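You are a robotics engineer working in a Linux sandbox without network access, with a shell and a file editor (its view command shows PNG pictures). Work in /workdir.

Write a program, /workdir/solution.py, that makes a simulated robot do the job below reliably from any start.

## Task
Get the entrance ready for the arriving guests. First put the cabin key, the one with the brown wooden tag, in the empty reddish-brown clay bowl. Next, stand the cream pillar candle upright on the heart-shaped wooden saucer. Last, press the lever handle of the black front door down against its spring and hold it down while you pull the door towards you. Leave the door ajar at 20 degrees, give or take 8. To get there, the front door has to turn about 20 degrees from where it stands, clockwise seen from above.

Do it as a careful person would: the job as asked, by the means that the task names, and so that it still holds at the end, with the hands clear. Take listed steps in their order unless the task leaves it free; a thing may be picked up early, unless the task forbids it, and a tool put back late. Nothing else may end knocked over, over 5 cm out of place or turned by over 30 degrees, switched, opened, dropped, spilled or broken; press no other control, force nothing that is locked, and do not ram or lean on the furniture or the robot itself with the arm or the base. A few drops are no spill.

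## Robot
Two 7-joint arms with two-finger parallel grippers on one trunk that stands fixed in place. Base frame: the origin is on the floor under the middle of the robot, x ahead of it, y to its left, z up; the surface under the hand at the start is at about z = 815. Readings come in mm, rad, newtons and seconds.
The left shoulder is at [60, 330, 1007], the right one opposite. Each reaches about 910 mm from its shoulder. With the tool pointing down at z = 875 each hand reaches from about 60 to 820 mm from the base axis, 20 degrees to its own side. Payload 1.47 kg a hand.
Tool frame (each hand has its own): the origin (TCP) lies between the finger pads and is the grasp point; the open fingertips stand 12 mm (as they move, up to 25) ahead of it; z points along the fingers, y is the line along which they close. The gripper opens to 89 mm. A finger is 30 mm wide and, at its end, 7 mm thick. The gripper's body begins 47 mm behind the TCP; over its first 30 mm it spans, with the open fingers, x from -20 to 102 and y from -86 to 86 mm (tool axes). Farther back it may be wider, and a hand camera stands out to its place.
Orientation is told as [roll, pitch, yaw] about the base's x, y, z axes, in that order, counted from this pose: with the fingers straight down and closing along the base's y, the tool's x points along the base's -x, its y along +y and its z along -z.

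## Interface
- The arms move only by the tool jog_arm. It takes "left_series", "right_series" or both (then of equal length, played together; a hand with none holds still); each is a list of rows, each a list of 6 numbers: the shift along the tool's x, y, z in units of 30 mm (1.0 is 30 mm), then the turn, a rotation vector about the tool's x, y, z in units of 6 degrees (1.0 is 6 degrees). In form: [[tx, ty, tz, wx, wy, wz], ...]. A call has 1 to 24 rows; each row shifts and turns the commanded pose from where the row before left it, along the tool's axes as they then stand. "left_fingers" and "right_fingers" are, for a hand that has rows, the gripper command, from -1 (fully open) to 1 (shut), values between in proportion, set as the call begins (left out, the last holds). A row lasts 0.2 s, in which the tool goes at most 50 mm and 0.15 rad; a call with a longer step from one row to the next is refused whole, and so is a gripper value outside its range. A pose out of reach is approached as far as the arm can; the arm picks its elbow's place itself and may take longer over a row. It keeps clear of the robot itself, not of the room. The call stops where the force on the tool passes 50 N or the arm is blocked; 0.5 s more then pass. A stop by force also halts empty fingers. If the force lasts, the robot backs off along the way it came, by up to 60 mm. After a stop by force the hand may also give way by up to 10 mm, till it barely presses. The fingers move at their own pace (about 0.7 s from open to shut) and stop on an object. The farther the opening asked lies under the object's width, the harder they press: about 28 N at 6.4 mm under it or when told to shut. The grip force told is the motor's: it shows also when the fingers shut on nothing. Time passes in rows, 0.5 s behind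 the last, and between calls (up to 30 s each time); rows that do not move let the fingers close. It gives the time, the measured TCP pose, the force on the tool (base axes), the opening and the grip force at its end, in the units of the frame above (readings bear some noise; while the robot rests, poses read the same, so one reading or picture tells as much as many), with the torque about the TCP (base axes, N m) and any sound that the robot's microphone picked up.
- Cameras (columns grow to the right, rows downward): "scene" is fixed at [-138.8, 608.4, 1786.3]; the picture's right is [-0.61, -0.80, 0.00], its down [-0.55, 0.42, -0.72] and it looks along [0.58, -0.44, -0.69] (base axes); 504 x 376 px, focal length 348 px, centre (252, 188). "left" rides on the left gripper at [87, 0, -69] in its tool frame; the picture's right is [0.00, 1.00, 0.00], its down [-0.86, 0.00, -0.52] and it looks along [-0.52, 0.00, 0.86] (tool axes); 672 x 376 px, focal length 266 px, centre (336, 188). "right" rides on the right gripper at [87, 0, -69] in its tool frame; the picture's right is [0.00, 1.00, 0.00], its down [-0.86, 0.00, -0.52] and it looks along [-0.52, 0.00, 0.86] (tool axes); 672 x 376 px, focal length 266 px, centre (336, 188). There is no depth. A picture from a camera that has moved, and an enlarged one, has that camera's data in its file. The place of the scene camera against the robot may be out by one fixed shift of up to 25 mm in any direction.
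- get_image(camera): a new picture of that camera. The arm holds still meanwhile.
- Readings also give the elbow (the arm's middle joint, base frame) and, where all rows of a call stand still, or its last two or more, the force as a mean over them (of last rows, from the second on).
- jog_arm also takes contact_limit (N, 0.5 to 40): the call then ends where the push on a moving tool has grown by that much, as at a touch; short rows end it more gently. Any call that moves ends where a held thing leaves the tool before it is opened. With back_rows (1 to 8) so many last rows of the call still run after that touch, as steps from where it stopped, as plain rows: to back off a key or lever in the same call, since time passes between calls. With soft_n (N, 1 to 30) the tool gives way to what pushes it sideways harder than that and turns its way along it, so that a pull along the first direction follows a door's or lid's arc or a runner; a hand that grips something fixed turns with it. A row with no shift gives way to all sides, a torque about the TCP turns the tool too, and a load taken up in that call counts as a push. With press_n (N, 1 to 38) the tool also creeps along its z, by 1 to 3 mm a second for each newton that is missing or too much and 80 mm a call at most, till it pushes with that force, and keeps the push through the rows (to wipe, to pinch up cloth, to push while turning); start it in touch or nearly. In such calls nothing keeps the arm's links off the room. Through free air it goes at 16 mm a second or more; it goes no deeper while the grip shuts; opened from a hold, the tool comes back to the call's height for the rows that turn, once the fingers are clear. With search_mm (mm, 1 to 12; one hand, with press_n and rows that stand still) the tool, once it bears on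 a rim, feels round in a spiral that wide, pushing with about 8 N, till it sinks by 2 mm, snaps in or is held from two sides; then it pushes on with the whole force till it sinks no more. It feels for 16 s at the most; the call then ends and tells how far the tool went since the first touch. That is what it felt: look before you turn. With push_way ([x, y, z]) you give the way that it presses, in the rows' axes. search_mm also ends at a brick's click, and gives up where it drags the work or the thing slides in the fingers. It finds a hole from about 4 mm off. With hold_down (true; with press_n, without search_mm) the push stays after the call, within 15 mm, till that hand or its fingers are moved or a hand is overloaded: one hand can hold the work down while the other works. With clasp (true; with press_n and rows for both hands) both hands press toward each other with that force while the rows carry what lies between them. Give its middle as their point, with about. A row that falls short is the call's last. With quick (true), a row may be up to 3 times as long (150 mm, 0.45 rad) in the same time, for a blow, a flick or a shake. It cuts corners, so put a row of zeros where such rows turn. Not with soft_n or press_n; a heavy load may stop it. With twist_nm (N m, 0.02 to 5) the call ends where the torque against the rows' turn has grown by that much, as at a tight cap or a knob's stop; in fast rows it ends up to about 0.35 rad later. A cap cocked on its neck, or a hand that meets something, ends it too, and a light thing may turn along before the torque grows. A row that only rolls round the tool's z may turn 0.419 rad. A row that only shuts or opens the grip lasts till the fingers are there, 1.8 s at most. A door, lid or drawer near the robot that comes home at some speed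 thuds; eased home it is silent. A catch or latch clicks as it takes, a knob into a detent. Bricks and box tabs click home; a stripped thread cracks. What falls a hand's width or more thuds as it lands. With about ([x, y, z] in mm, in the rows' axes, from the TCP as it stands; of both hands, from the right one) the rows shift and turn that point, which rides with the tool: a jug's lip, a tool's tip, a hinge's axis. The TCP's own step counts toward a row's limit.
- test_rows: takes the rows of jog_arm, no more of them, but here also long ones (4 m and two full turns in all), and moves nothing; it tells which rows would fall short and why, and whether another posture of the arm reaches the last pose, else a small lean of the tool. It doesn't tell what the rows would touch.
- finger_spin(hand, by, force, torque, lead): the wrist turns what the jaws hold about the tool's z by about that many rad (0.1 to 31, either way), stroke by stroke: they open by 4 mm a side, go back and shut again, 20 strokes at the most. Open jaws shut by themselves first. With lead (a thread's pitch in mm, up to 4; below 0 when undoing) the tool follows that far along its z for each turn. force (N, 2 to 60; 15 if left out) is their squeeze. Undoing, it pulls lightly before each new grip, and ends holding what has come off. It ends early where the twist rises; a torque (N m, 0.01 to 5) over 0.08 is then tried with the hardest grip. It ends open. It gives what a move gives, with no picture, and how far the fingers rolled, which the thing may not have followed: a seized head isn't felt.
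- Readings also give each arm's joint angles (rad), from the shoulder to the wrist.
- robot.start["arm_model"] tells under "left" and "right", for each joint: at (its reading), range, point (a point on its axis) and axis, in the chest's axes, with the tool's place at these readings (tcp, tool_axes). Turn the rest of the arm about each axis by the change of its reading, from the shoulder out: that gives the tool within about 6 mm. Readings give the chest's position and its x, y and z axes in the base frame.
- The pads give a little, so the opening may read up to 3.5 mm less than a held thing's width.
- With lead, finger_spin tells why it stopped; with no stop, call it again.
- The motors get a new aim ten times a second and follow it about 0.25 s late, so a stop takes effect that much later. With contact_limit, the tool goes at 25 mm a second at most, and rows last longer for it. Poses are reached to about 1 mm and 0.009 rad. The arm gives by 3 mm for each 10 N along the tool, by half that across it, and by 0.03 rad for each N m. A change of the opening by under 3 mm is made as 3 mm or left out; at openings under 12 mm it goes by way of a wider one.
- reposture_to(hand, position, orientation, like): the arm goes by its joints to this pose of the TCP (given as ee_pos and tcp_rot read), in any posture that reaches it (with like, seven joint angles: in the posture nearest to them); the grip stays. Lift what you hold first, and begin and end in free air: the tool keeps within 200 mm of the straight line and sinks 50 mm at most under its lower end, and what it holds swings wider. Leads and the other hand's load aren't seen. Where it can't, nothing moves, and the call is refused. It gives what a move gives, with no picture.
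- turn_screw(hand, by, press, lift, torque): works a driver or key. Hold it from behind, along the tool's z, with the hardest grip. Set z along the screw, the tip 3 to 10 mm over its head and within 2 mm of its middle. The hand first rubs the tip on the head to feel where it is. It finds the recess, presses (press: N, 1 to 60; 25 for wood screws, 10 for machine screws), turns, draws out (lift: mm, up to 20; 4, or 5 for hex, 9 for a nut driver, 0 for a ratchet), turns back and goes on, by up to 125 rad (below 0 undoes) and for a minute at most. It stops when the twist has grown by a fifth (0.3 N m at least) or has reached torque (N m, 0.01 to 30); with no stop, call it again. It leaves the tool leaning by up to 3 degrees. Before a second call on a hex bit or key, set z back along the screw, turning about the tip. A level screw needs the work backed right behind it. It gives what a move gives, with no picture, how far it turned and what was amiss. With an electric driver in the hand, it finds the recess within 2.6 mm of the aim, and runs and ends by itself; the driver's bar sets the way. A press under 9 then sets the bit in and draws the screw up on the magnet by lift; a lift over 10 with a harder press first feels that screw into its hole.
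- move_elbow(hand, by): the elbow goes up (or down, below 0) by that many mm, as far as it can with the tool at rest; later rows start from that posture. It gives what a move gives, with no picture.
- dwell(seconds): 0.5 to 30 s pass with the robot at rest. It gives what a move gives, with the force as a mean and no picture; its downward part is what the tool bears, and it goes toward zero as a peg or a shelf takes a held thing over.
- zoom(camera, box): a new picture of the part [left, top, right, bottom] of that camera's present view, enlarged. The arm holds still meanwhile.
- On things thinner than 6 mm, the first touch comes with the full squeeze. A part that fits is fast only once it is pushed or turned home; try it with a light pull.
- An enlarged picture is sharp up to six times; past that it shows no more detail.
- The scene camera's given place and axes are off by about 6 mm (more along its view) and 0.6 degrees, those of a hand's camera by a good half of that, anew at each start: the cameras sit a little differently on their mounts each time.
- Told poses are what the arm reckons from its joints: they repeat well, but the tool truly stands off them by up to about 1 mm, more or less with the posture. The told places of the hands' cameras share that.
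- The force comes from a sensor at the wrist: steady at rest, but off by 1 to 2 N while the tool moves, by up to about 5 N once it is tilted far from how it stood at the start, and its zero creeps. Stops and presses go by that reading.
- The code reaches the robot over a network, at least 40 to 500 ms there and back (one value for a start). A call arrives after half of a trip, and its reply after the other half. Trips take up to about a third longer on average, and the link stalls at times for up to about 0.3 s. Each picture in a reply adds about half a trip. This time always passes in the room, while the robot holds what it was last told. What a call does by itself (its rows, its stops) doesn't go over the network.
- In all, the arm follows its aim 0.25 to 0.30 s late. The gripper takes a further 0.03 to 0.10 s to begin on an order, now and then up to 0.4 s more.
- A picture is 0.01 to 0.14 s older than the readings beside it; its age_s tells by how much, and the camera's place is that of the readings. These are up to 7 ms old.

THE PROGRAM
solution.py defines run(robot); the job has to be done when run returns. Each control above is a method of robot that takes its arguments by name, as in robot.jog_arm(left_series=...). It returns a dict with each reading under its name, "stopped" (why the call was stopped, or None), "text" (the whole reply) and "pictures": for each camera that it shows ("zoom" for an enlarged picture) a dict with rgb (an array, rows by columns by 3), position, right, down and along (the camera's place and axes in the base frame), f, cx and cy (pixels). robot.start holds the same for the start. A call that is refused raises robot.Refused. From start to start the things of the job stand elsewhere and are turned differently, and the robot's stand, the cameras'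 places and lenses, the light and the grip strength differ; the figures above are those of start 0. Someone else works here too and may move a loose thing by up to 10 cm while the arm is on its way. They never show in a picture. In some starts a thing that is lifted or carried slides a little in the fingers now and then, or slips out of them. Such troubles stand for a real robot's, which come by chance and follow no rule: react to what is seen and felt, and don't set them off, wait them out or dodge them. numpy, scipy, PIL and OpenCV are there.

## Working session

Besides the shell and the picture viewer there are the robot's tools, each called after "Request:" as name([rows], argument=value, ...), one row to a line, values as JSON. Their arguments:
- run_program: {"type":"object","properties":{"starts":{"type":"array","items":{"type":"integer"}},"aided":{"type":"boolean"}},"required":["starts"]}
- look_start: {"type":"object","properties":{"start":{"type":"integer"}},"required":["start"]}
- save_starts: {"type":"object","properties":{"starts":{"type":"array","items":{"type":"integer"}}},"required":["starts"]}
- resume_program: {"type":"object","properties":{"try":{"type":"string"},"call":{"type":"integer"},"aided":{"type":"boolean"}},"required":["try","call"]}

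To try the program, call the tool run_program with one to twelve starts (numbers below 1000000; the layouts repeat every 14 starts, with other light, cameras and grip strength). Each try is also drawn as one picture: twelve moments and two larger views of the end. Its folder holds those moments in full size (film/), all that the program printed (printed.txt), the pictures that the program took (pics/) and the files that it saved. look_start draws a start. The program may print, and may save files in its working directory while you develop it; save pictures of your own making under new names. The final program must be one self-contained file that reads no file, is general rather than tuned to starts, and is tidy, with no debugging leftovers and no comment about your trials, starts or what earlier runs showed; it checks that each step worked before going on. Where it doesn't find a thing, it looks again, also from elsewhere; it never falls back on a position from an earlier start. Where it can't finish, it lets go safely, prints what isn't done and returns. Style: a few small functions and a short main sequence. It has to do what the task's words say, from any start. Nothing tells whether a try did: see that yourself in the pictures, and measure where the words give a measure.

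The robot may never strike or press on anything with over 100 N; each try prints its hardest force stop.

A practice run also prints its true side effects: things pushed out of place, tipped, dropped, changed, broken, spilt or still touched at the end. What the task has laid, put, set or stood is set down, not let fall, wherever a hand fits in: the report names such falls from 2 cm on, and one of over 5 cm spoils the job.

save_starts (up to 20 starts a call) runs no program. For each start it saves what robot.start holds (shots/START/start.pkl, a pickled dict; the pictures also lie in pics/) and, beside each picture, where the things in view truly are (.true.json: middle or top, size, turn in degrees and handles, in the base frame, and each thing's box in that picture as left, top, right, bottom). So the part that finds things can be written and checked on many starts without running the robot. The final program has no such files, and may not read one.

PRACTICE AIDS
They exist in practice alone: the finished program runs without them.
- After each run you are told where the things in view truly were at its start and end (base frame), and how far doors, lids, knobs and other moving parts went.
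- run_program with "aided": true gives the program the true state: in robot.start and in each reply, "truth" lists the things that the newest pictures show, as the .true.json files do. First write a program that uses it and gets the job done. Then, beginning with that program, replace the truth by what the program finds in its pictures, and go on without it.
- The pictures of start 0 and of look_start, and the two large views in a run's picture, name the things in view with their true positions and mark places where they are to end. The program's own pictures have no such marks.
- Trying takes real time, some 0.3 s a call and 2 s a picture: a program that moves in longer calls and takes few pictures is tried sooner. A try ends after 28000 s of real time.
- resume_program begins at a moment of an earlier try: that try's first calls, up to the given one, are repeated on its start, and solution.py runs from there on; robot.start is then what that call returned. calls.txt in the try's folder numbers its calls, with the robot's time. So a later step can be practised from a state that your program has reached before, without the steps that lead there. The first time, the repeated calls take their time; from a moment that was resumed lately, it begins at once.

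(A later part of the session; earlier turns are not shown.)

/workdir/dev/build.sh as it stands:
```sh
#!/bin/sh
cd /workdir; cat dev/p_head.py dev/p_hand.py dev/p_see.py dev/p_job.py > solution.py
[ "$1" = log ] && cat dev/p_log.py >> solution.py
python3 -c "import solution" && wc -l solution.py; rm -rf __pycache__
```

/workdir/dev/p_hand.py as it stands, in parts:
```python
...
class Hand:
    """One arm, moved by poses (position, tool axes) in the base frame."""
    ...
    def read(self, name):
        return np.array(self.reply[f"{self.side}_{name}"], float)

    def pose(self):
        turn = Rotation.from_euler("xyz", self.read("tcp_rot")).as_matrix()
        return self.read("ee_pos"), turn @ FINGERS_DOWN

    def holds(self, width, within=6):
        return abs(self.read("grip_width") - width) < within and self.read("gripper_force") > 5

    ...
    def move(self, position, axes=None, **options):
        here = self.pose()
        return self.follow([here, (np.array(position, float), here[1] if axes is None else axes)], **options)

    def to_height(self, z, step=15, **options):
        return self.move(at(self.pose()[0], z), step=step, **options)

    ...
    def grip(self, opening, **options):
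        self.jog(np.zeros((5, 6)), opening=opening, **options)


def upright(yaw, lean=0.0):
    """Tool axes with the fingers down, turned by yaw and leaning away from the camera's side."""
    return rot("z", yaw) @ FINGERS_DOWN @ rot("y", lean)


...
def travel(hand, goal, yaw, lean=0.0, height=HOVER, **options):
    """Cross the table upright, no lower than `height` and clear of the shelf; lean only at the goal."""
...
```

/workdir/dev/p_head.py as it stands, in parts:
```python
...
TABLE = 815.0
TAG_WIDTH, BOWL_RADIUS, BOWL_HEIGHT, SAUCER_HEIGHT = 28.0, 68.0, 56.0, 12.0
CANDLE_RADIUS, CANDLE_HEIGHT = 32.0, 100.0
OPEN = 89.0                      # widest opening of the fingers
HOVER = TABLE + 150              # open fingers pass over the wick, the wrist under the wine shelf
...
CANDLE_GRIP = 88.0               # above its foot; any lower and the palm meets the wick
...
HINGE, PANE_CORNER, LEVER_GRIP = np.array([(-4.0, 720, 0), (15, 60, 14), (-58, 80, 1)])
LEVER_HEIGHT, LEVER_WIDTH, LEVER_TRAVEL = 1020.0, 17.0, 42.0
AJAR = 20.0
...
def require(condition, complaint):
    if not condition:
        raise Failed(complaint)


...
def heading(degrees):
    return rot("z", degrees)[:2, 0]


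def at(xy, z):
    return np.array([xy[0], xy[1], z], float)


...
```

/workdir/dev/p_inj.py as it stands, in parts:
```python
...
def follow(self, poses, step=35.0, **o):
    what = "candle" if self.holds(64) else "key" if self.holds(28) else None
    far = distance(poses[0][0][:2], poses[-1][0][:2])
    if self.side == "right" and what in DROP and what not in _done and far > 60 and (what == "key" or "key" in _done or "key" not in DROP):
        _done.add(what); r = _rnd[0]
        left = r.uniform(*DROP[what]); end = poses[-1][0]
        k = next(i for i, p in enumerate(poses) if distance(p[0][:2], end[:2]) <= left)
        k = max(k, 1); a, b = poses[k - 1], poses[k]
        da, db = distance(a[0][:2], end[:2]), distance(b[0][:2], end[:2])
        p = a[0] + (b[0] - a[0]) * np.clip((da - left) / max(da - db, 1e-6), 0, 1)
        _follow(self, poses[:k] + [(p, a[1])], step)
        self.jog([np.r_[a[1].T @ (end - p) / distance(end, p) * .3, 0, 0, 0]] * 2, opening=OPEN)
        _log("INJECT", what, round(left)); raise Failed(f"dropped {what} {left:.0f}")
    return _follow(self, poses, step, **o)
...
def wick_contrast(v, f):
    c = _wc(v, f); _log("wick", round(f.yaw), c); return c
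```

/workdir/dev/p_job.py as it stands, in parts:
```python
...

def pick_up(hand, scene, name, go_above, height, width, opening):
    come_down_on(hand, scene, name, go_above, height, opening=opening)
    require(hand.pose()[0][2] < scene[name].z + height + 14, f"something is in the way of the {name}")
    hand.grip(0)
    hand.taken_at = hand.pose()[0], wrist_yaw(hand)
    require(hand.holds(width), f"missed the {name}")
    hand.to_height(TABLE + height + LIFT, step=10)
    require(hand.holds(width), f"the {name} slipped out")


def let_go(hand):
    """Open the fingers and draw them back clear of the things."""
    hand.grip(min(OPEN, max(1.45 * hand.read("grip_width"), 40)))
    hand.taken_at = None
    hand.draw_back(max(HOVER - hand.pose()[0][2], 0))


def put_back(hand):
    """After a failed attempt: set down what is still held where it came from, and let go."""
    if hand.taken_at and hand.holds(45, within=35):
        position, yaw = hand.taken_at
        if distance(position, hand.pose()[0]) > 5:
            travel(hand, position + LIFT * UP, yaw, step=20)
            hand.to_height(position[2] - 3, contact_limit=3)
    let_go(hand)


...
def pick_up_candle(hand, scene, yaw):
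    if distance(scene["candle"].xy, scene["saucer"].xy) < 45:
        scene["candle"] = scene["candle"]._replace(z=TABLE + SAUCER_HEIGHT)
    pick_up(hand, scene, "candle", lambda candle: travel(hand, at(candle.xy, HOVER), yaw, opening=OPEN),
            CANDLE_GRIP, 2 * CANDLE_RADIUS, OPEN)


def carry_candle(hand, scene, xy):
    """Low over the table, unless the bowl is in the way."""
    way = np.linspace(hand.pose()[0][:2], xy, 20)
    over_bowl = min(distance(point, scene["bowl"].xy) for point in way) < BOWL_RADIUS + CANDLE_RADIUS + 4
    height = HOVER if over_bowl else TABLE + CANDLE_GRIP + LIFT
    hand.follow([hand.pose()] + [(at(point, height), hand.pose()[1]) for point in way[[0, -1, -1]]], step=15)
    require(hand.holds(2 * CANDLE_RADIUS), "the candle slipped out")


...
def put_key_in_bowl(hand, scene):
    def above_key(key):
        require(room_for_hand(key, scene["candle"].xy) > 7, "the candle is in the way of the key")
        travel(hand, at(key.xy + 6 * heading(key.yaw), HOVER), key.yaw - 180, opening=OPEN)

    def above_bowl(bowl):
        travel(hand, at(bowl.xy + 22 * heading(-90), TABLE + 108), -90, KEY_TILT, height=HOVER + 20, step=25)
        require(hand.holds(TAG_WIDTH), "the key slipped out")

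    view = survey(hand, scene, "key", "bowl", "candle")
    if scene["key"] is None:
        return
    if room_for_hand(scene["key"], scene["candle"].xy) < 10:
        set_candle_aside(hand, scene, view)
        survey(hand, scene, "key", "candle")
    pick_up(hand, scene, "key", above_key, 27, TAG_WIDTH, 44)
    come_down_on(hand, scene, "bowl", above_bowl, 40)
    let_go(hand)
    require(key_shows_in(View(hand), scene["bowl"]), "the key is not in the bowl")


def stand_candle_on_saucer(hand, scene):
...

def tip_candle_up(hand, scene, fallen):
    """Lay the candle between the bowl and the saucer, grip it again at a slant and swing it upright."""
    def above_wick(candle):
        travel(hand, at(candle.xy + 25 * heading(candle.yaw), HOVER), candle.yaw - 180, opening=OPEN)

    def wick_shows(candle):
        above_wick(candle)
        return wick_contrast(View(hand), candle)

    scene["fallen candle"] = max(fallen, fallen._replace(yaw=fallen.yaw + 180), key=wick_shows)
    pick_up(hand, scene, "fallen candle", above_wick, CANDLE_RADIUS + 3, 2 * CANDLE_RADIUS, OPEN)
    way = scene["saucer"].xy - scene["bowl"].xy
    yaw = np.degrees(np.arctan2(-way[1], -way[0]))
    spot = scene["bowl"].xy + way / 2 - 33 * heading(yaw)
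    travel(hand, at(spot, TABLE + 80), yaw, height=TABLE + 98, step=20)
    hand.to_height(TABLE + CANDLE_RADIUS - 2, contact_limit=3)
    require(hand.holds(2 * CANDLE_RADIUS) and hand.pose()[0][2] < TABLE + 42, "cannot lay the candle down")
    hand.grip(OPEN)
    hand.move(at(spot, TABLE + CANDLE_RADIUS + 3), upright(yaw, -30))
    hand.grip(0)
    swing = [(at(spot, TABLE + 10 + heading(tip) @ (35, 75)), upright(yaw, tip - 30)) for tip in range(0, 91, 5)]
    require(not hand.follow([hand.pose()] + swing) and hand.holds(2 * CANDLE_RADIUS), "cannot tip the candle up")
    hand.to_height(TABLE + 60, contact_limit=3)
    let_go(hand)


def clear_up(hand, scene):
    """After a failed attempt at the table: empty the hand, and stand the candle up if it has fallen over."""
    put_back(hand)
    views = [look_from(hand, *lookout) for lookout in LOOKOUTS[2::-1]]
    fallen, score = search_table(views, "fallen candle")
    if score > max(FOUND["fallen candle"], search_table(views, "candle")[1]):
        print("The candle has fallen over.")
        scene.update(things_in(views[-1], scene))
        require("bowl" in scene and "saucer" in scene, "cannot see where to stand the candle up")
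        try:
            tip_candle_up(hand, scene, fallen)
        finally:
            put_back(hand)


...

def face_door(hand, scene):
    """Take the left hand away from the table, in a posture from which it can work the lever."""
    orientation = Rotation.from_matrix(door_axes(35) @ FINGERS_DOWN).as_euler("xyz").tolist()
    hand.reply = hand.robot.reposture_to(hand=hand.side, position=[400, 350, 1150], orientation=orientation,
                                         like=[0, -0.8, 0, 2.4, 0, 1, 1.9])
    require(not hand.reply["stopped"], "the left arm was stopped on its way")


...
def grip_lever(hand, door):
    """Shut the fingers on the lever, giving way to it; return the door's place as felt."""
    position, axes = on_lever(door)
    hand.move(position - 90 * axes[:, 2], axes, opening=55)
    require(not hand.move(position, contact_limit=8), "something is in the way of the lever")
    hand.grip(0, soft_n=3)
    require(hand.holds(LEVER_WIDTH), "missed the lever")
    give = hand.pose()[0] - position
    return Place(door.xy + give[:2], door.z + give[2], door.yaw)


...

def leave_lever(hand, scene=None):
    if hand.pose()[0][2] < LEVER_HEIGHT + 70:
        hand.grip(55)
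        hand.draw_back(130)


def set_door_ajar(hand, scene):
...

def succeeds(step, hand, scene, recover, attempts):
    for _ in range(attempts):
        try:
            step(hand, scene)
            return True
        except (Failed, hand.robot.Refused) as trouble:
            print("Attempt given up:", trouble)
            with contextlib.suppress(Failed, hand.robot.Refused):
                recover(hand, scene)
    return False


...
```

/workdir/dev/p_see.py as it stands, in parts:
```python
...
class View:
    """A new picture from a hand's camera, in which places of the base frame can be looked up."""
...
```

```bash
cd /workdir; python3 - <<'E'
def rep(a,b):
    global s
    assert s.count(a)==1,a
    s=s.replace(a,b)
p='dev/p_job.py'; s=open(p).read()
a=s.index("def tip_candle_up("); b=s.index("def clear_up")
s=s[:a]+'''def pick_up_fallen_candle(hand, scene, fallen):
    """Look at both of its ends, then take it by the middle with the wick on the camera's side."""
    def above(candle, towards_end=5):
        travel(hand, at(candle.xy + towards_end * heading(candle.yaw), HOVER), candle.yaw - 180, opening=OPEN)

    def wick_shows(candle):
        above(candle, 25)
        return wick_contrast(View(hand), candle)

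    scene["fallen candle"] = max(fallen, fallen._replace(yaw=fallen.yaw + 180), key=wick_shows)
    pick_up(hand, scene, "fallen candle", above, CANDLE_RADIUS + 3, OPEN)


def tip_candle_up(hand, bowl, saucer):
    """Lay the candle between bowl and saucer, grip it near its top at a slant and swing it up over its foot."""
    yaw = np.degrees(np.arctan2(*(bowl.xy - saucer.xy)[::-1]))
    middle, top = ((bowl.xy + saucer.xy) / 2 - shift * heading(yaw) for shift in (10, 30))
    travel(hand, at(middle, TABLE + 80), yaw, height=TABLE + 98, step=20)
    hand.to_height(TABLE + 30, contact_limit=3)
    require(hand.holds("candle") and hand.pose()[0][2] < TABLE + 50, "cannot lay the candle down")
    hand.grip(OPEN)
    swing = [(at(top, TABLE + heading(tip) @ (35, 80)), upright(yaw, tip - 30)) for tip in range(0, 91, 5)]
    hand.move(*swing[0])
    hand.grip(0)
    require(not hand.follow(swing) and hand.holds("candle"), "cannot swing the candle up")
    hand.to_height(TABLE + 60, contact_limit=3)
    let_go(hand)


'''+s[b:]
rep('''            tip_candle_up(hand, scene, fallen)
''','''            pick_up_fallen_candle(hand, scene, fallen)
            tip_candle_up(hand, scene["bowl"], scene["saucer"])
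''')
rep("def pick_up(hand, scene, name, go_above, height, width, opening):","def pick_up(hand, scene, name, go_above, height, opening):")
rep('require(hand.holds(width), f"missed','require(hand.holds(name), f"missed')
rep('require(hand.holds(width), f"the {name} slipped','require(hand.holds(name), f"the {name} slipped')
rep("hand.taken_at and hand.holds(45, within=35)",'hand.taken_at and (hand.holds("key") or hand.holds("candle"))')
rep('''    pick_up(hand, scene, "candle", lambda candle: travel(hand, at(candle.xy, HOVER), yaw, opening=OPEN),
            CANDLE_GRIP, 2 * CANDLE_RADIUS, OPEN)''','''    pick_up(hand, scene, "candle", lambda candle: travel(hand, at(candle.xy, HOVER), yaw, opening=OPEN),
            CANDLE_GRIP, OPEN)''')
rep('above_key, 27, TAG_WIDTH, 44)','above_key, 27, 44)')
s=s.replace("hand.holds(2 * CANDLE_RADIUS)",'hand.holds("candle")').replace("hand.holds(TAG_WIDTH)",'hand.holds("key")').replace("hand.holds(LEVER_WIDTH)",'hand.holds("lever")')
rep("def leave_lever(hand, scene=None):","def leave_lever(hand):")
a=s.index("def succeeds(")
s=s[:a]+'''def succeeds(robot, step, recover, attempts):
    for _ in range(attempts):
        try:
            step()
            return True
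        except (Failed, robot.Refused) as trouble:
            print("Attempt given up:", trouble)
            with contextlib.suppress(Failed, robot.Refused):
                recover()
    return False


def run(robot):
    right, left, scene = Hand(robot, "right"), Hand(robot, "left"), {}
    steps = [("left arm out of the way", lambda: face_door(left), lambda: None, 2),
             ("key in the bowl", lambda: put_key_in_bowl(right, scene), lambda: clear_up(right, scene), 10),
             ("candle on the saucer", lambda: stand_candle_on_saucer(right, scene), lambda: clear_up(right, scene), 10),
             ("door ajar", lambda: set_door_ajar(left, scene), lambda: leave_lever(left), 3)]
    for done, (_, *step) in enumerate(steps):
        if not succeeds(robot, *step):
            print("Not done:", ", ".join(name for name, *_ in steps[done:]))
            return
    print("The key is in the bowl, the candle on the saucer and the door ajar.")
'''
rep("def face_door(hand, scene):","def face_door(hand):")
open(p,'w').write(s)

p='dev/p_hand.py'; s=open(p).read()
rep('''    def holds(self, width, within=6):
        return abs(self.read("grip_width") - width) < within and self.read("gripper_force") > 5''','''    def holds(self, name):
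        least, most = WIDTHS[name]
        return least < self.read("grip_width") < most and self.read("gripper_force") > 5''')
open(p,'w').write(s)
p='dev/p_see.py'; s=open(p).read()
rep("hand.holds(2 * CANDLE_RADIUS)",'hand.holds("candle")')
open(p,'w').write(s)
p='dev/p_head.py'; s=open(p).read()
rep('''TAG_WIDTH, BOWL_RADIUS, BOWL_HEIGHT, SAUCER_HEIGHT = 28.0, 68.0, 56.0, 12.0
CANDLE_RADIUS, CANDLE_HEIGHT = 32.0, 100.0
''','''BOWL_RADIUS, BOWL_HEIGHT, SAUCER_HEIGHT, CANDLE_RADIUS, CANDLE_HEIGHT = 68.0, 56.0, 12.0, 32.0, 100.0
WIDTHS = {"key": (9, 34), "candle": (58, 70), "fallen candle": (58, 70), "lever": (11, 23)}     # when gripped
''')
rep("LEVER_HEIGHT, LEVER_WIDTH, LEVER_TRAVEL = 1020.0, 17.0, 42.0","LEVER_HEIGHT, LEVER_TRAVEL = 1020.0, 42.0")
open(p,'w').write(s)
p='dev/p_inj.py'; s=open(p).read()
rep('self.holds(64) else "key" if self.holds(28)','self.holds("candle") else "key" if self.holds("key")')
open(p,'w').write(s)
E
grep -h "held thing left" runs/*/log.txt | cut -c1-90
dev/build.sh log; cat dev/p_inj.py >> solution.py; echo 'DROP = dict(candle=(48, 66))' >> solution.py
```

```text
65.4 carry_candle/come_down_on [423. -75. 948.] w0.0 g7 F[-0.  0.  0.] stopped in row 9 (r
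86.0 carry_candle/come_down_on [ 443. -102.  948.] w8.8 g28 F[ 0. -1. -0.] stopped in row 
106.2 carry_candle/come_down_on [414. -77. 948.] w16.4 g3 F[ 0. -0.  0.] stopped in row 7 
88.7 carry_candle/come_down_on [ 434. -123.  948.] w14.9 g4 F[ 0. -0.  0.] stopped in row 
111.9 carry_candle/come_down_on [391. -23. 954.] w8.4 g28 F[1. 1. 5.] stopped in row 12 (r
103.3 carry_candle/come_down_on [426. -90. 951.] w0.0 g20 F[-0. -0. -0.] stopped in row 12
26.2 travel/above_bowl [ 429. -263.  984.] w0.0 g16 F[-0.  0.  0.] stopped in row 5 (right
FAILED the hand was stopped on its way (stopped in row 5 (right hand): the held thing left
73.6 carry_candle/come_down_on [471. -54. 952.] w8.4 g27 F[ 0. -0.  1.] stopped in row 7 (
28.8 to_height/pick_up [ 381. -266.  887.] w0.0 g22 F[ 0.  0. -0.] stopped in row 5 (right
717 solution.py
```

```bash
cd /workdir && ls && cat dev/build.sh && wc -l solution.py dev/p_*.py && cat dev/p_inj.py && tail -5 solution.py
```

```text
dev
pics
runs
shots
solution.py
start0
tr.py
#!/bin/sh
cd /workdir; cat dev/p_head.py dev/p_hand.py dev/p_see.py dev/p_job.py > solution.py
[ "$1" = log ] && cat dev/p_log.py >> solution.py
python3 -c "import solution" && wc -l solution.py; rm -rf __pycache__
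  745 solution.py
   55 dev/p_aided.py
   91 dev/p_hand.py
   68 dev/p_head.py
   27 dev/p_inj.py
  337 dev/p_job.py
   52 dev/p_log.py
  169 dev/p_see.py
  155 dev/p_see_old.py
   31 dev/p_truth.py
 1730 total


# ---- practice only: let go of the key and the candle once, somewhere on the way; skip the door
_done, _rnd = set(), [None]
_follow = Hand.follow
def follow(self, poses, step=35.0, **o):
    what = "candle" if self.holds("candle") else "key" if self.holds("key") else None
    far = distance(poses[0][0][:2], poses[-1][0][:2])
    if self.side == "right" and what in DROP and what not in _done and far > 60 and (what == "key" or "key" in _done or "key" not in DROP):
        _done.add(what); r = _rnd[0]
        left = r.uniform(*DROP[what]); end = poses[-1][0]
        k = next(i for i, p in enumerate(poses) if distance(p[0][:2], end[:2]) <= left)
        k = max(k, 1); a, b = poses[k - 1], poses[k]
        da, db = distance(a[0][:2], end[:2]), distance(b[0][:2], end[:2])
        p = a[0] + (b[0] - a[0]) * np.clip((da - left) / max(da - db, 1e-6), 0, 1)
        _follow(self, poses[:k] + [(p, a[1])], step)
        self.jog([np.r_[a[1].T @ (end - p) / distance(end, p) * .3, 0, 0, 0]] * 2, opening=OPEN)
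        _log("INJECT", what, round(left)); raise Failed(f"dropped {what} {left:.0f}")
    return _follow(self, poses, step, **o)
Hand.follow = follow
def set_door_ajar(hand, scene): pass
_run2 = run
def run(robot):
    _rnd[0] = np.random.default_rng(int(np.array(robot.start["pictures"]["right"]["rgb"]).sum())); _run2(robot)
_wc = wick_contrast
def wick_contrast(v, f):
    c = _wc(v, f); _log("wick", round(f.yaw), c); return c
    _rnd[0] = np.random.default_rng(int(np.array(robot.start["pictures"]["right"]["rgb"]).sum())); _run2(robot)
_wc = wick_contrast
def wick_contrast(v, f):
    c = _wc(v, f); _log("wick", round(f.yaw), c); return c
DROP = dict(candle=(48, 66))
```

```bash
cd /workdir && cat dev/p_head.py dev/p_hand.py dev/p_see.py
```

```text
"""Key into the bowl, candle onto the saucer, front door ajar.

The right hand works at the table, the left hand at the door, each guided by its own camera.
Lengths are in mm, angles in degrees, places in the base frame.
"""
import contextlib
import itertools
from collections import namedtuple

import cv2
import numpy as np
from scipy.spatial.transform import Rotation

TABLE = 815.0
BOWL_RADIUS, BOWL_HEIGHT, SAUCER_HEIGHT, CANDLE_RADIUS, CANDLE_HEIGHT = 68.0, 56.0, 12.0, 32.0, 100.0
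WIDTHS = {"key": (9, 34), "candle": (58, 70), "fallen candle": (58, 70), "lever": (11, 23)}     # when gripped
OPEN = 89.0                      # widest opening of the fingers
HOVER = TABLE + 150              # open fingers pass over the wick, the wrist under the wine shelf
SHELF_X = 460.0                  # farther out than this the hand may not rise above HOVER
LIFT = 45.0                      # clears the saucer even if the candle slides down in the fingers
CANDLE_GRIP = 88.0               # above its foot; any lower and the palm meets the wick
LOOKOUTS = [((370, -180, 1145), 0), ((410, -50, 1120), 0), ((410, -310, 1120), 0), ((400, -180, 1140), -180)]
THINGS = ("candle", "bowl", "saucer", "key")
KEY_TILT = 20.0                  # the key is too long to lie flat in the bowl

# The door's frame has its origin at the lever's spindle, x into the leaf and y towards the hinge.
HINGE, PANE_CORNER, LEVER_GRIP = np.array([(-4.0, 720, 0), (15, 60, 14), (-58, 80, 1)])
LEVER_HEIGHT, LEVER_TRAVEL = 1020.0, 42.0
AJAR = 20.0

UP = np.array([0.0, 0.0, 1.0])
FINGERS_DOWN = np.diag([-1.0, 1.0, -1.0])
Place = namedtuple("Place", "xy z yaw")


class Failed(Exception):
    """An attempt at a step has not worked."""


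def require(condition, complaint):
    if not condition:
        raise Failed(complaint)


def rot(axis, degrees):
    return Rotation.from_euler(axis, degrees, degrees=True).as_matrix()


def heading(degrees):
    return rot("z", degrees)[:2, 0]


def at(xy, z):
    return np.array([xy[0], xy[1], z], float)


def distance(a, b):
    return float(np.linalg.norm(np.subtract(a, b)))


def wrap(degrees):
    return (degrees + 180) % 360 - 180


def grid(*ranges):
    return np.stack(np.meshgrid(*ranges, indexing="ij"), axis=-1).reshape(-1, len(ranges))


# ---------------------------------------------------------------- moving

class Hand:
    """One arm, moved by poses (position, tool axes) in the base frame."""

    def __init__(self, robot, side):
        self.robot, self.side, self.reply = robot, side, robot.start
        self.taken_at = None     # where the thing in the fingers was picked up

    def read(self, name):
        return np.array(self.reply[f"{self.side}_{name}"], float)

    def pose(self):
        turn = Rotation.from_euler("xyz", self.read("tcp_rot")).as_matrix()
        return self.read("ee_pos"), turn @ FINGERS_DOWN

    def holds(self, name):
        least, most = WIDTHS[name]
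        return least < self.read("grip_width") < most and self.read("gripper_force") > 5

    def jog(self, rows, opening=None, **options):
        """Play the rows; return why they were stopped, if they were."""
        if opening is not None:
            options[f"{self.side}_fingers"] = float(np.clip(1 - 2 * opening / OPEN, -1, 1))
        for first in range(0, len(rows), 24):
            options[f"{self.side}_series"] = np.array(rows[first:first + 24]).tolist()
            self.reply = self.robot.jog_arm(**options)
            if self.reply["stopped"]:
                break
        return self.reply["stopped"]

    def follow(self, poses, step=35.0, **options):
        """Go from the first of the poses through the others, at most `step` a row."""
        rows = []
        for (here, axes), (there, new_axes) in zip(poses, poses[1:]):
            turn = Rotation.from_matrix(axes.T @ new_axes).as_rotvec(degrees=True)
            count = int(max(distance(here, there) / step, np.linalg.norm(turn) / 7)) + 1
            for _ in range(count):
                rows.append(np.r_[axes.T @ (there - here) / 30, turn / 6] / count)
                axes = axes @ Rotation.from_rotvec(turn / count, degrees=True).as_matrix()
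        return self.jog(rows, **options)

    def move(self, position, axes=None, **options):
        here = self.pose()
        return self.follow([here, (np.array(position, float), here[1] if axes is None else axes)], **options)

    def to_height(self, z, step=15, **options):
        return self.move(at(self.pose()[0], z), step=step, **options)

    def draw_back(self, length):
        position, axes = self.pose()
        self.move(position - length * axes[:, 2], step=15)

    def grip(self, opening, **options):
        self.jog(np.zeros((5, 6)), opening=opening, **options)


def upright(yaw, lean=0.0):
    """Tool axes with the fingers down, turned by yaw and leaning away from the camera's side."""
    return rot("z", yaw) @ FINGERS_DOWN @ rot("y", lean)


def wrist_yaw(hand):
    """The tool's yaw, unwrapped over the range of the last joint."""
    axes, joints = hand.pose()[1], np.degrees(hand.read("joint angles"))
    rough = joints[0] + joints[2] - joints[6] - 180
    return rough + wrap(np.degrees(np.arctan2(-axes[0, 1], axes[1, 1])) - rough)


def reachable_yaw(hand, xy, yaw):
    """The count of this yaw that the last joint reaches at xy, the nearer one if there are two."""
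    out = np.subtract(xy, hand.robot.start["arm_model"][hand.side]["point"][0][:2])
    middle = np.degrees(np.arctan2(out[1], out[0])) - 180
    nearest = wrist_yaw(hand) + wrap(yaw - wrist_yaw(hand))
    return nearest if abs(nearest - middle) < 188 else middle + wrap(yaw - middle)


def travel(hand, goal, yaw, lean=0.0, height=HOVER, **options):
    """Cross the table upright, no lower than `height` and clear of the shelf; lean only at the goal."""
    here, axes = hand.pose()
    yaws = wrist_yaw(hand), reachable_yaw(hand, goal[:2], yaw)
    poses = [(here, axes)]
    if distance(here[:2], goal[:2]) > 15 or abs(yaws[1] - yaws[0]) > 15:
        count = int(max(distance(here, goal) / 30, abs(yaws[1] - yaws[0]) / 6.5)) + 2
        for point, turn in zip(np.linspace(here, goal, count), np.linspace(*yaws, count)):
            ceiling = HOVER + 3 * max(0.0, SHELF_X - point[0]) + 0.5 * np.clip(SHELF_X + 30 - point[0], 0, 40)
            poses.append((at(point, min(max(point[2], height), ceiling)), upright(turn)))
    stopped = hand.follow(poses + [(goal, upright(yaw, lean))] * 2, **options)
    require(not stopped, f"the hand was stopped on its way ({stopped})")


# ---------------------------------------------------------------- what the things look like

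def outline(corners, z=None, normal=UP):
    """Evenly spread points on a line that runs anticlockwise round the normal, each with its way outward."""
    corners = np.array(corners if z is None else [at(corner, z) for corner in corners], float)
    along = np.r_[0, np.cumsum(np.linalg.norm(np.diff(corners, axis=0), axis=1))]
    marks = np.linspace(0, along[-1], min(int(along[-1] / 4) + 2, 90))
    path = np.column_stack([np.interp(marks, along, c) for c in corners.T])
    outward = np.cross(np.diff(path, axis=0), normal)
    return np.hstack([(path[1:] + path[:-1]) / 2, outward / np.linalg.norm(outward, axis=1, keepdims=True)])


def arc(radius, first=0, last=360, x=0.0):
    return [radius * heading(a) + (x, 0) for a in np.linspace(first, last, 25)]


def mirrored(half):
    return half + [(x, -y) for x, y in half[::-1]] + half[:1]


def candle_outline():
    """As seen from up on the +x side: the top's rim, the near half of the foot and both sides."""
    sides = [np.r_[CANDLE_RADIUS * heading(a), z, heading(a), 0] for a in (72, -72) for z in range(16, 96, 8)]
    return np.vstack([outline(arc(CANDLE_RADIUS), CANDLE_HEIGHT), outline(arc(CANDLE_RADIUS, -72, 72), 0), sides])


# Colours are (log R/G, log G/B, log G). A look is a colour, how far it may be off, the way in which it
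# differs from its surroundings, the depths behind an edge at which it is checked and how mottled it may be.
Look = namedtuple("Look", "colour spread step depths grain", defaults=[None, None, 1.0])
TAG_WOOD = Look((0.60, 0.62, 4.5), (0.17, 0.28, 0.9), (1, 0.4, 0.1), (2.2, 8))
BRASS = Look((0.50, 0.90, 3.9), (0.25, 0.36, 0.9), (0, 0.5, -0.25), (2.2, 3))
CLAY = Look((0.72, 0.53, 4.0), (0.32, 0.35, 1.5), (1, 0, 0), (3.5, 12, 30))
WAX = Look((0.13, 0.17, 5.1), (0.17, 0.17, 1.5), (-0.5, -0.5, 0.3), (4.5, 10, 18))
PALE_WOOD = Look((0.23, 0.34, 4.95), (0.15, 0.18, 1.3), (-0.9, -0.45, 0.25), (2.5, 6, 10, 14, 19, 24), 0.12)
GLASS = Look((0.03, 0.06, 5.1), (0.2, 0.2, 0.7), (0, 0, 0.25), (4, 12, 30))
CHROME = Look((0.15, 0.12, 4.9), (0.5, 0.5, 1.1), (0, 0, 0.25), (4.5, 8))
TABLE_TOP = Look((0.37, 0.44, 4.7), (0.18, 0.2, 0.8))
BROWNING = np.float32([-0.2, -0.15, 0])     # in the shade, everything takes on the table's colour

HEART = [(47, 0.1), (37, 8), (24, 25), (11, 42), (-1, 53), (-15, 58), (-30, 56), (-41, 48), (-47, 36),
         (-48, 22), (-45, 9), (-39, 0.1)]
FALLEN = [(end * CANDLE_HEIGHT / 2, end * y, CANDLE_RADIUS + z) for end in (1, -1) for y, z in arc(CANDLE_RADIUS, 180, 0)]
LEVER = [(-58, 20, 8), (-58, 120, 8), (-58, 120, -8), (-58, 20, -8)]
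PARTS = {
    "key": [(outline(mirrored([(29, 13), (-29, 13)]), 12), TAG_WOOD),
            (outline([(91, 3.5)] + arc(10.5, 20, 340, x=56) + [(91, -3.5)], 2), BRASS)],
    "bowl": [(outline(arc(BOWL_RADIUS), BOWL_HEIGHT), CLAY)],
    "candle": [(candle_outline(), WAX)],
    "fallen candle": [(outline(FALLEN + FALLEN[:1]), WAX)],
    "saucer": [(outline(mirrored(HEART), SAUCER_HEIGHT), PALE_WOOD)],
    "door": [(outline([PANE_CORNER + (0, 220, 0), PANE_CORNER], normal=(-1, 0, 0)), GLASS),
             (outline([PANE_CORNER, PANE_CORNER + (0, 0, 110)], normal=(-1, 0, 0)), GLASS),
             (outline(LEVER, normal=(-1, 0, 0)), CHROME)],
}
FOUND = {"candle": 0.5, "fallen candle": 0.5, "bowl": 0.42, "saucer": 0.46, "key": 0.33, "door": 0.6}     # least scores
FAINT = 0.6


# ---------------------------------------------------------------- finding them

class View:
    """A new picture from a hand's camera, in which places of the base frame can be looked up."""

    def __init__(self, hand):
        picture = hand.robot.get_image(camera=hand.side)["pictures"][hand.side]
        self.eye, self.focal = np.array(picture["position"]), picture["f"]
        self.axes = np.column_stack([picture["right"], picture["down"], picture["along"]])
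        self.centre = np.array([picture["cx"], picture["cy"]]) - 0.5
        red, green, blue = cv2.split(np.log(cv2.GaussianBlur(np.float32(picture["rgb"]), (0, 0), 0.7) + 6))
        self.colours = np.dstack([red - green, green - blue, green])
        position, axes = hand.pose()
        half = hand.read("grip_width") / 2
        finger = np.array([(x, half + y, z) for x in (-18, 18) for y, z in ((-3, 25), (10, 25), (-3, -47), (35, -47))])
        for side in (-1, 1):
            self.hide(position + finger * (1, side, 1) @ axes.T)
        if hand.holds("candle"):
            self.hide_candle(position, position[2] - CANDLE_HEIGHT + 10)

    def pixels(self, points):
        seen = (points - self.eye) @ self.axes
        return np.float32(self.centre + self.focal * seen[..., :2] / np.maximum(seen[..., 2:], 1))

    def colour(self, points):
        """The colours at rows and columns of places; NaN where they are out of sight."""
        return cv2.remap(self.colours, self.pixels(points), None, cv2.INTER_LINEAR, borderValue=(np.nan,) * 3)

    def hide(self, points):
        hull = cv2.convexHull(self.pixels(points).astype(np.int32))
        self.colours[cv2.fillConvexPoly(np.zeros(self.colours.shape[:2], np.uint8), hull, 1) > 0] = np.nan

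    def hide_candle(self, xy, foot):
        self.hide(np.array([at(xy, foot) + at(rim, z) for rim in arc(CANDLE_RADIUS + 6) for z in (0, CANDLE_HEIGHT + 3)]))


def likeness(colour, look):
    off = colour - np.float32(look.colour)
    return np.exp(-np.sum(((off - off[..., 2:] * BROWNING) / np.float32(look.spread)) ** 2, axis=-1) ** 2)


def match(views, name, poses, slack=1.0, every=1):
    """For each pose (x, y, z, yaw), from 0 to 1, how well the thing's edges and colours show there."""
    scores = []
    for view, (edge, look) in itertools.product(views, PARTS[name]):
        yaws = np.radians(poses[:, 3])
        if name == "candle":
            yaws = np.arctan2(view.eye[1] - poses[:, 1], view.eye[0] - poses[:, 0])
        turns = Rotation.from_rotvec(-yaws[:, None] * UP).as_matrix()
        points, outward = np.hsplit(edge[::every], 2)
        gap = slack * look.depths[0]
        outside, inside, *deeper = (view.colour(poses[:, None, :3] + (points - depth * outward) @ turns)
                                    for depth in (-gap, gap, *look.depths[1:]))
        step = np.maximum((inside - outside) @ look.step, 0) ** 2
        step += (inside - outside) ** 2 @ (0.5, 0.5, 0.05) * (1 - likeness(outside, TABLE_TOP))
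        body = np.nan_to_num(likeness(np.array(deeper), look), nan=0.8).prod(axis=0) ** (1 / len(deeper))
        mottling = np.nan_to_num(np.var(deeper, axis=0)[..., 2]) / look.grain ** 2
        good = step / (step + 0.006) * likeness(inside, look) * body / (1 + mottling)
        scores.append(np.nansum(good, axis=1) / np.maximum(np.isfinite(good).sum(axis=1), 0.7 * len(points)))
    return np.prod(scores, axis=0) ** (1 / len(scores))


def search(views, name, near, reach):
    """The best place within reach (x, y, z, yaw) of `near`, and its score: first on a grid, then ever finer."""
    coarse = 1.5 if name in ("saucer", "fallen candle") else 1
    centre, steps = np.r_[near], coarse * np.array([5, 5, 6, 2 if name == "door" else 10])
    *ranges, yaws = (middle + np.arange(-(r // s), r // s + 1) * s for middle, r, s in zip(centre, reach, steps))
    spots = grid(*ranges)
    if name == "key":
        spots = spots[np.argsort(-likeness(views[0].colour(spots[None] + 12 * UP)[0], TAG_WOOD))[:1500]]
    batches = [np.c_[spots, np.full(len(spots), yaw)] for yaw in yaws]
    scores = np.concatenate([match(views, name, batch, 1.5 * coarse, every=4) for batch in batches])
    poses, random = np.vstack(batches)[np.argsort(-scores)[:60]], np.random.default_rng(0)
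    for size in (0.5, 0.4, 0.25, 0.15, 0.1, 0.1):
        poses = random.choice(poses, 300) + size * steps * random.normal(size=(300, 4))
        poses = np.clip(poses, centre - reach, centre + reach)
        poses = poses[np.argsort(-match(views, name, poses) - match(views, name, poses, 0.5))[:15]]
    return Place(poses[0, :2], *poses[0, 2:]), match(views, name, poses[:1])[0]


def search_table(views, name):
    turn = {"key": 180, "saucer": 180, "fallen candle": 90}.get(name, 0)
    return search(views, name, Place((470, -220), TABLE, 0), (200, 360, 0, turn))


def find(view, name, last=None):
    """The place of a loose thing, or None. Where it was last seen, a fainter match will do."""
    place, score = search_table([view], name)
    if last:
        same, faint = search([view], name, last, (15, 15, 0, 10))
        if faint > max(FAINT * FOUND[name], score - 0.1):
            return same
    return place if score > FOUND[name] else None


def still_there(view, name, place):
    return search([view], name, place, (7, 7, 0, 5))[1] > FAINT * FOUND[name]


def key_shows_in(view, bowl):
    inside = np.array([[at(bowl.xy + spot, TABLE + 40) for spot in arc(r, r * 7, r * 7 + 360)] for r in range(2, 52)])
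    return np.mean(likeness(view.colour(inside), BRASS) > 0.5) > 0.006


def wick_contrast(view, fallen):
    """How much a thin dark line stands out at that end of the fallen candle to which its yaw points."""
    lines = grid(np.arange(-12, 12.5, 0.5), np.arange(51.0, 60), [CANDLE_RADIUS])[:, [1, 0, 2]]
    light = view.colour((at(fallen.xy, TABLE) + lines @ rot("z", -fallen.yaw)).reshape(49, 9, 3))[..., 2]
    return np.nan_to_num(np.minimum(light[:-10], light[10:]) - light[5:-5]).mean(axis=1).max()
```

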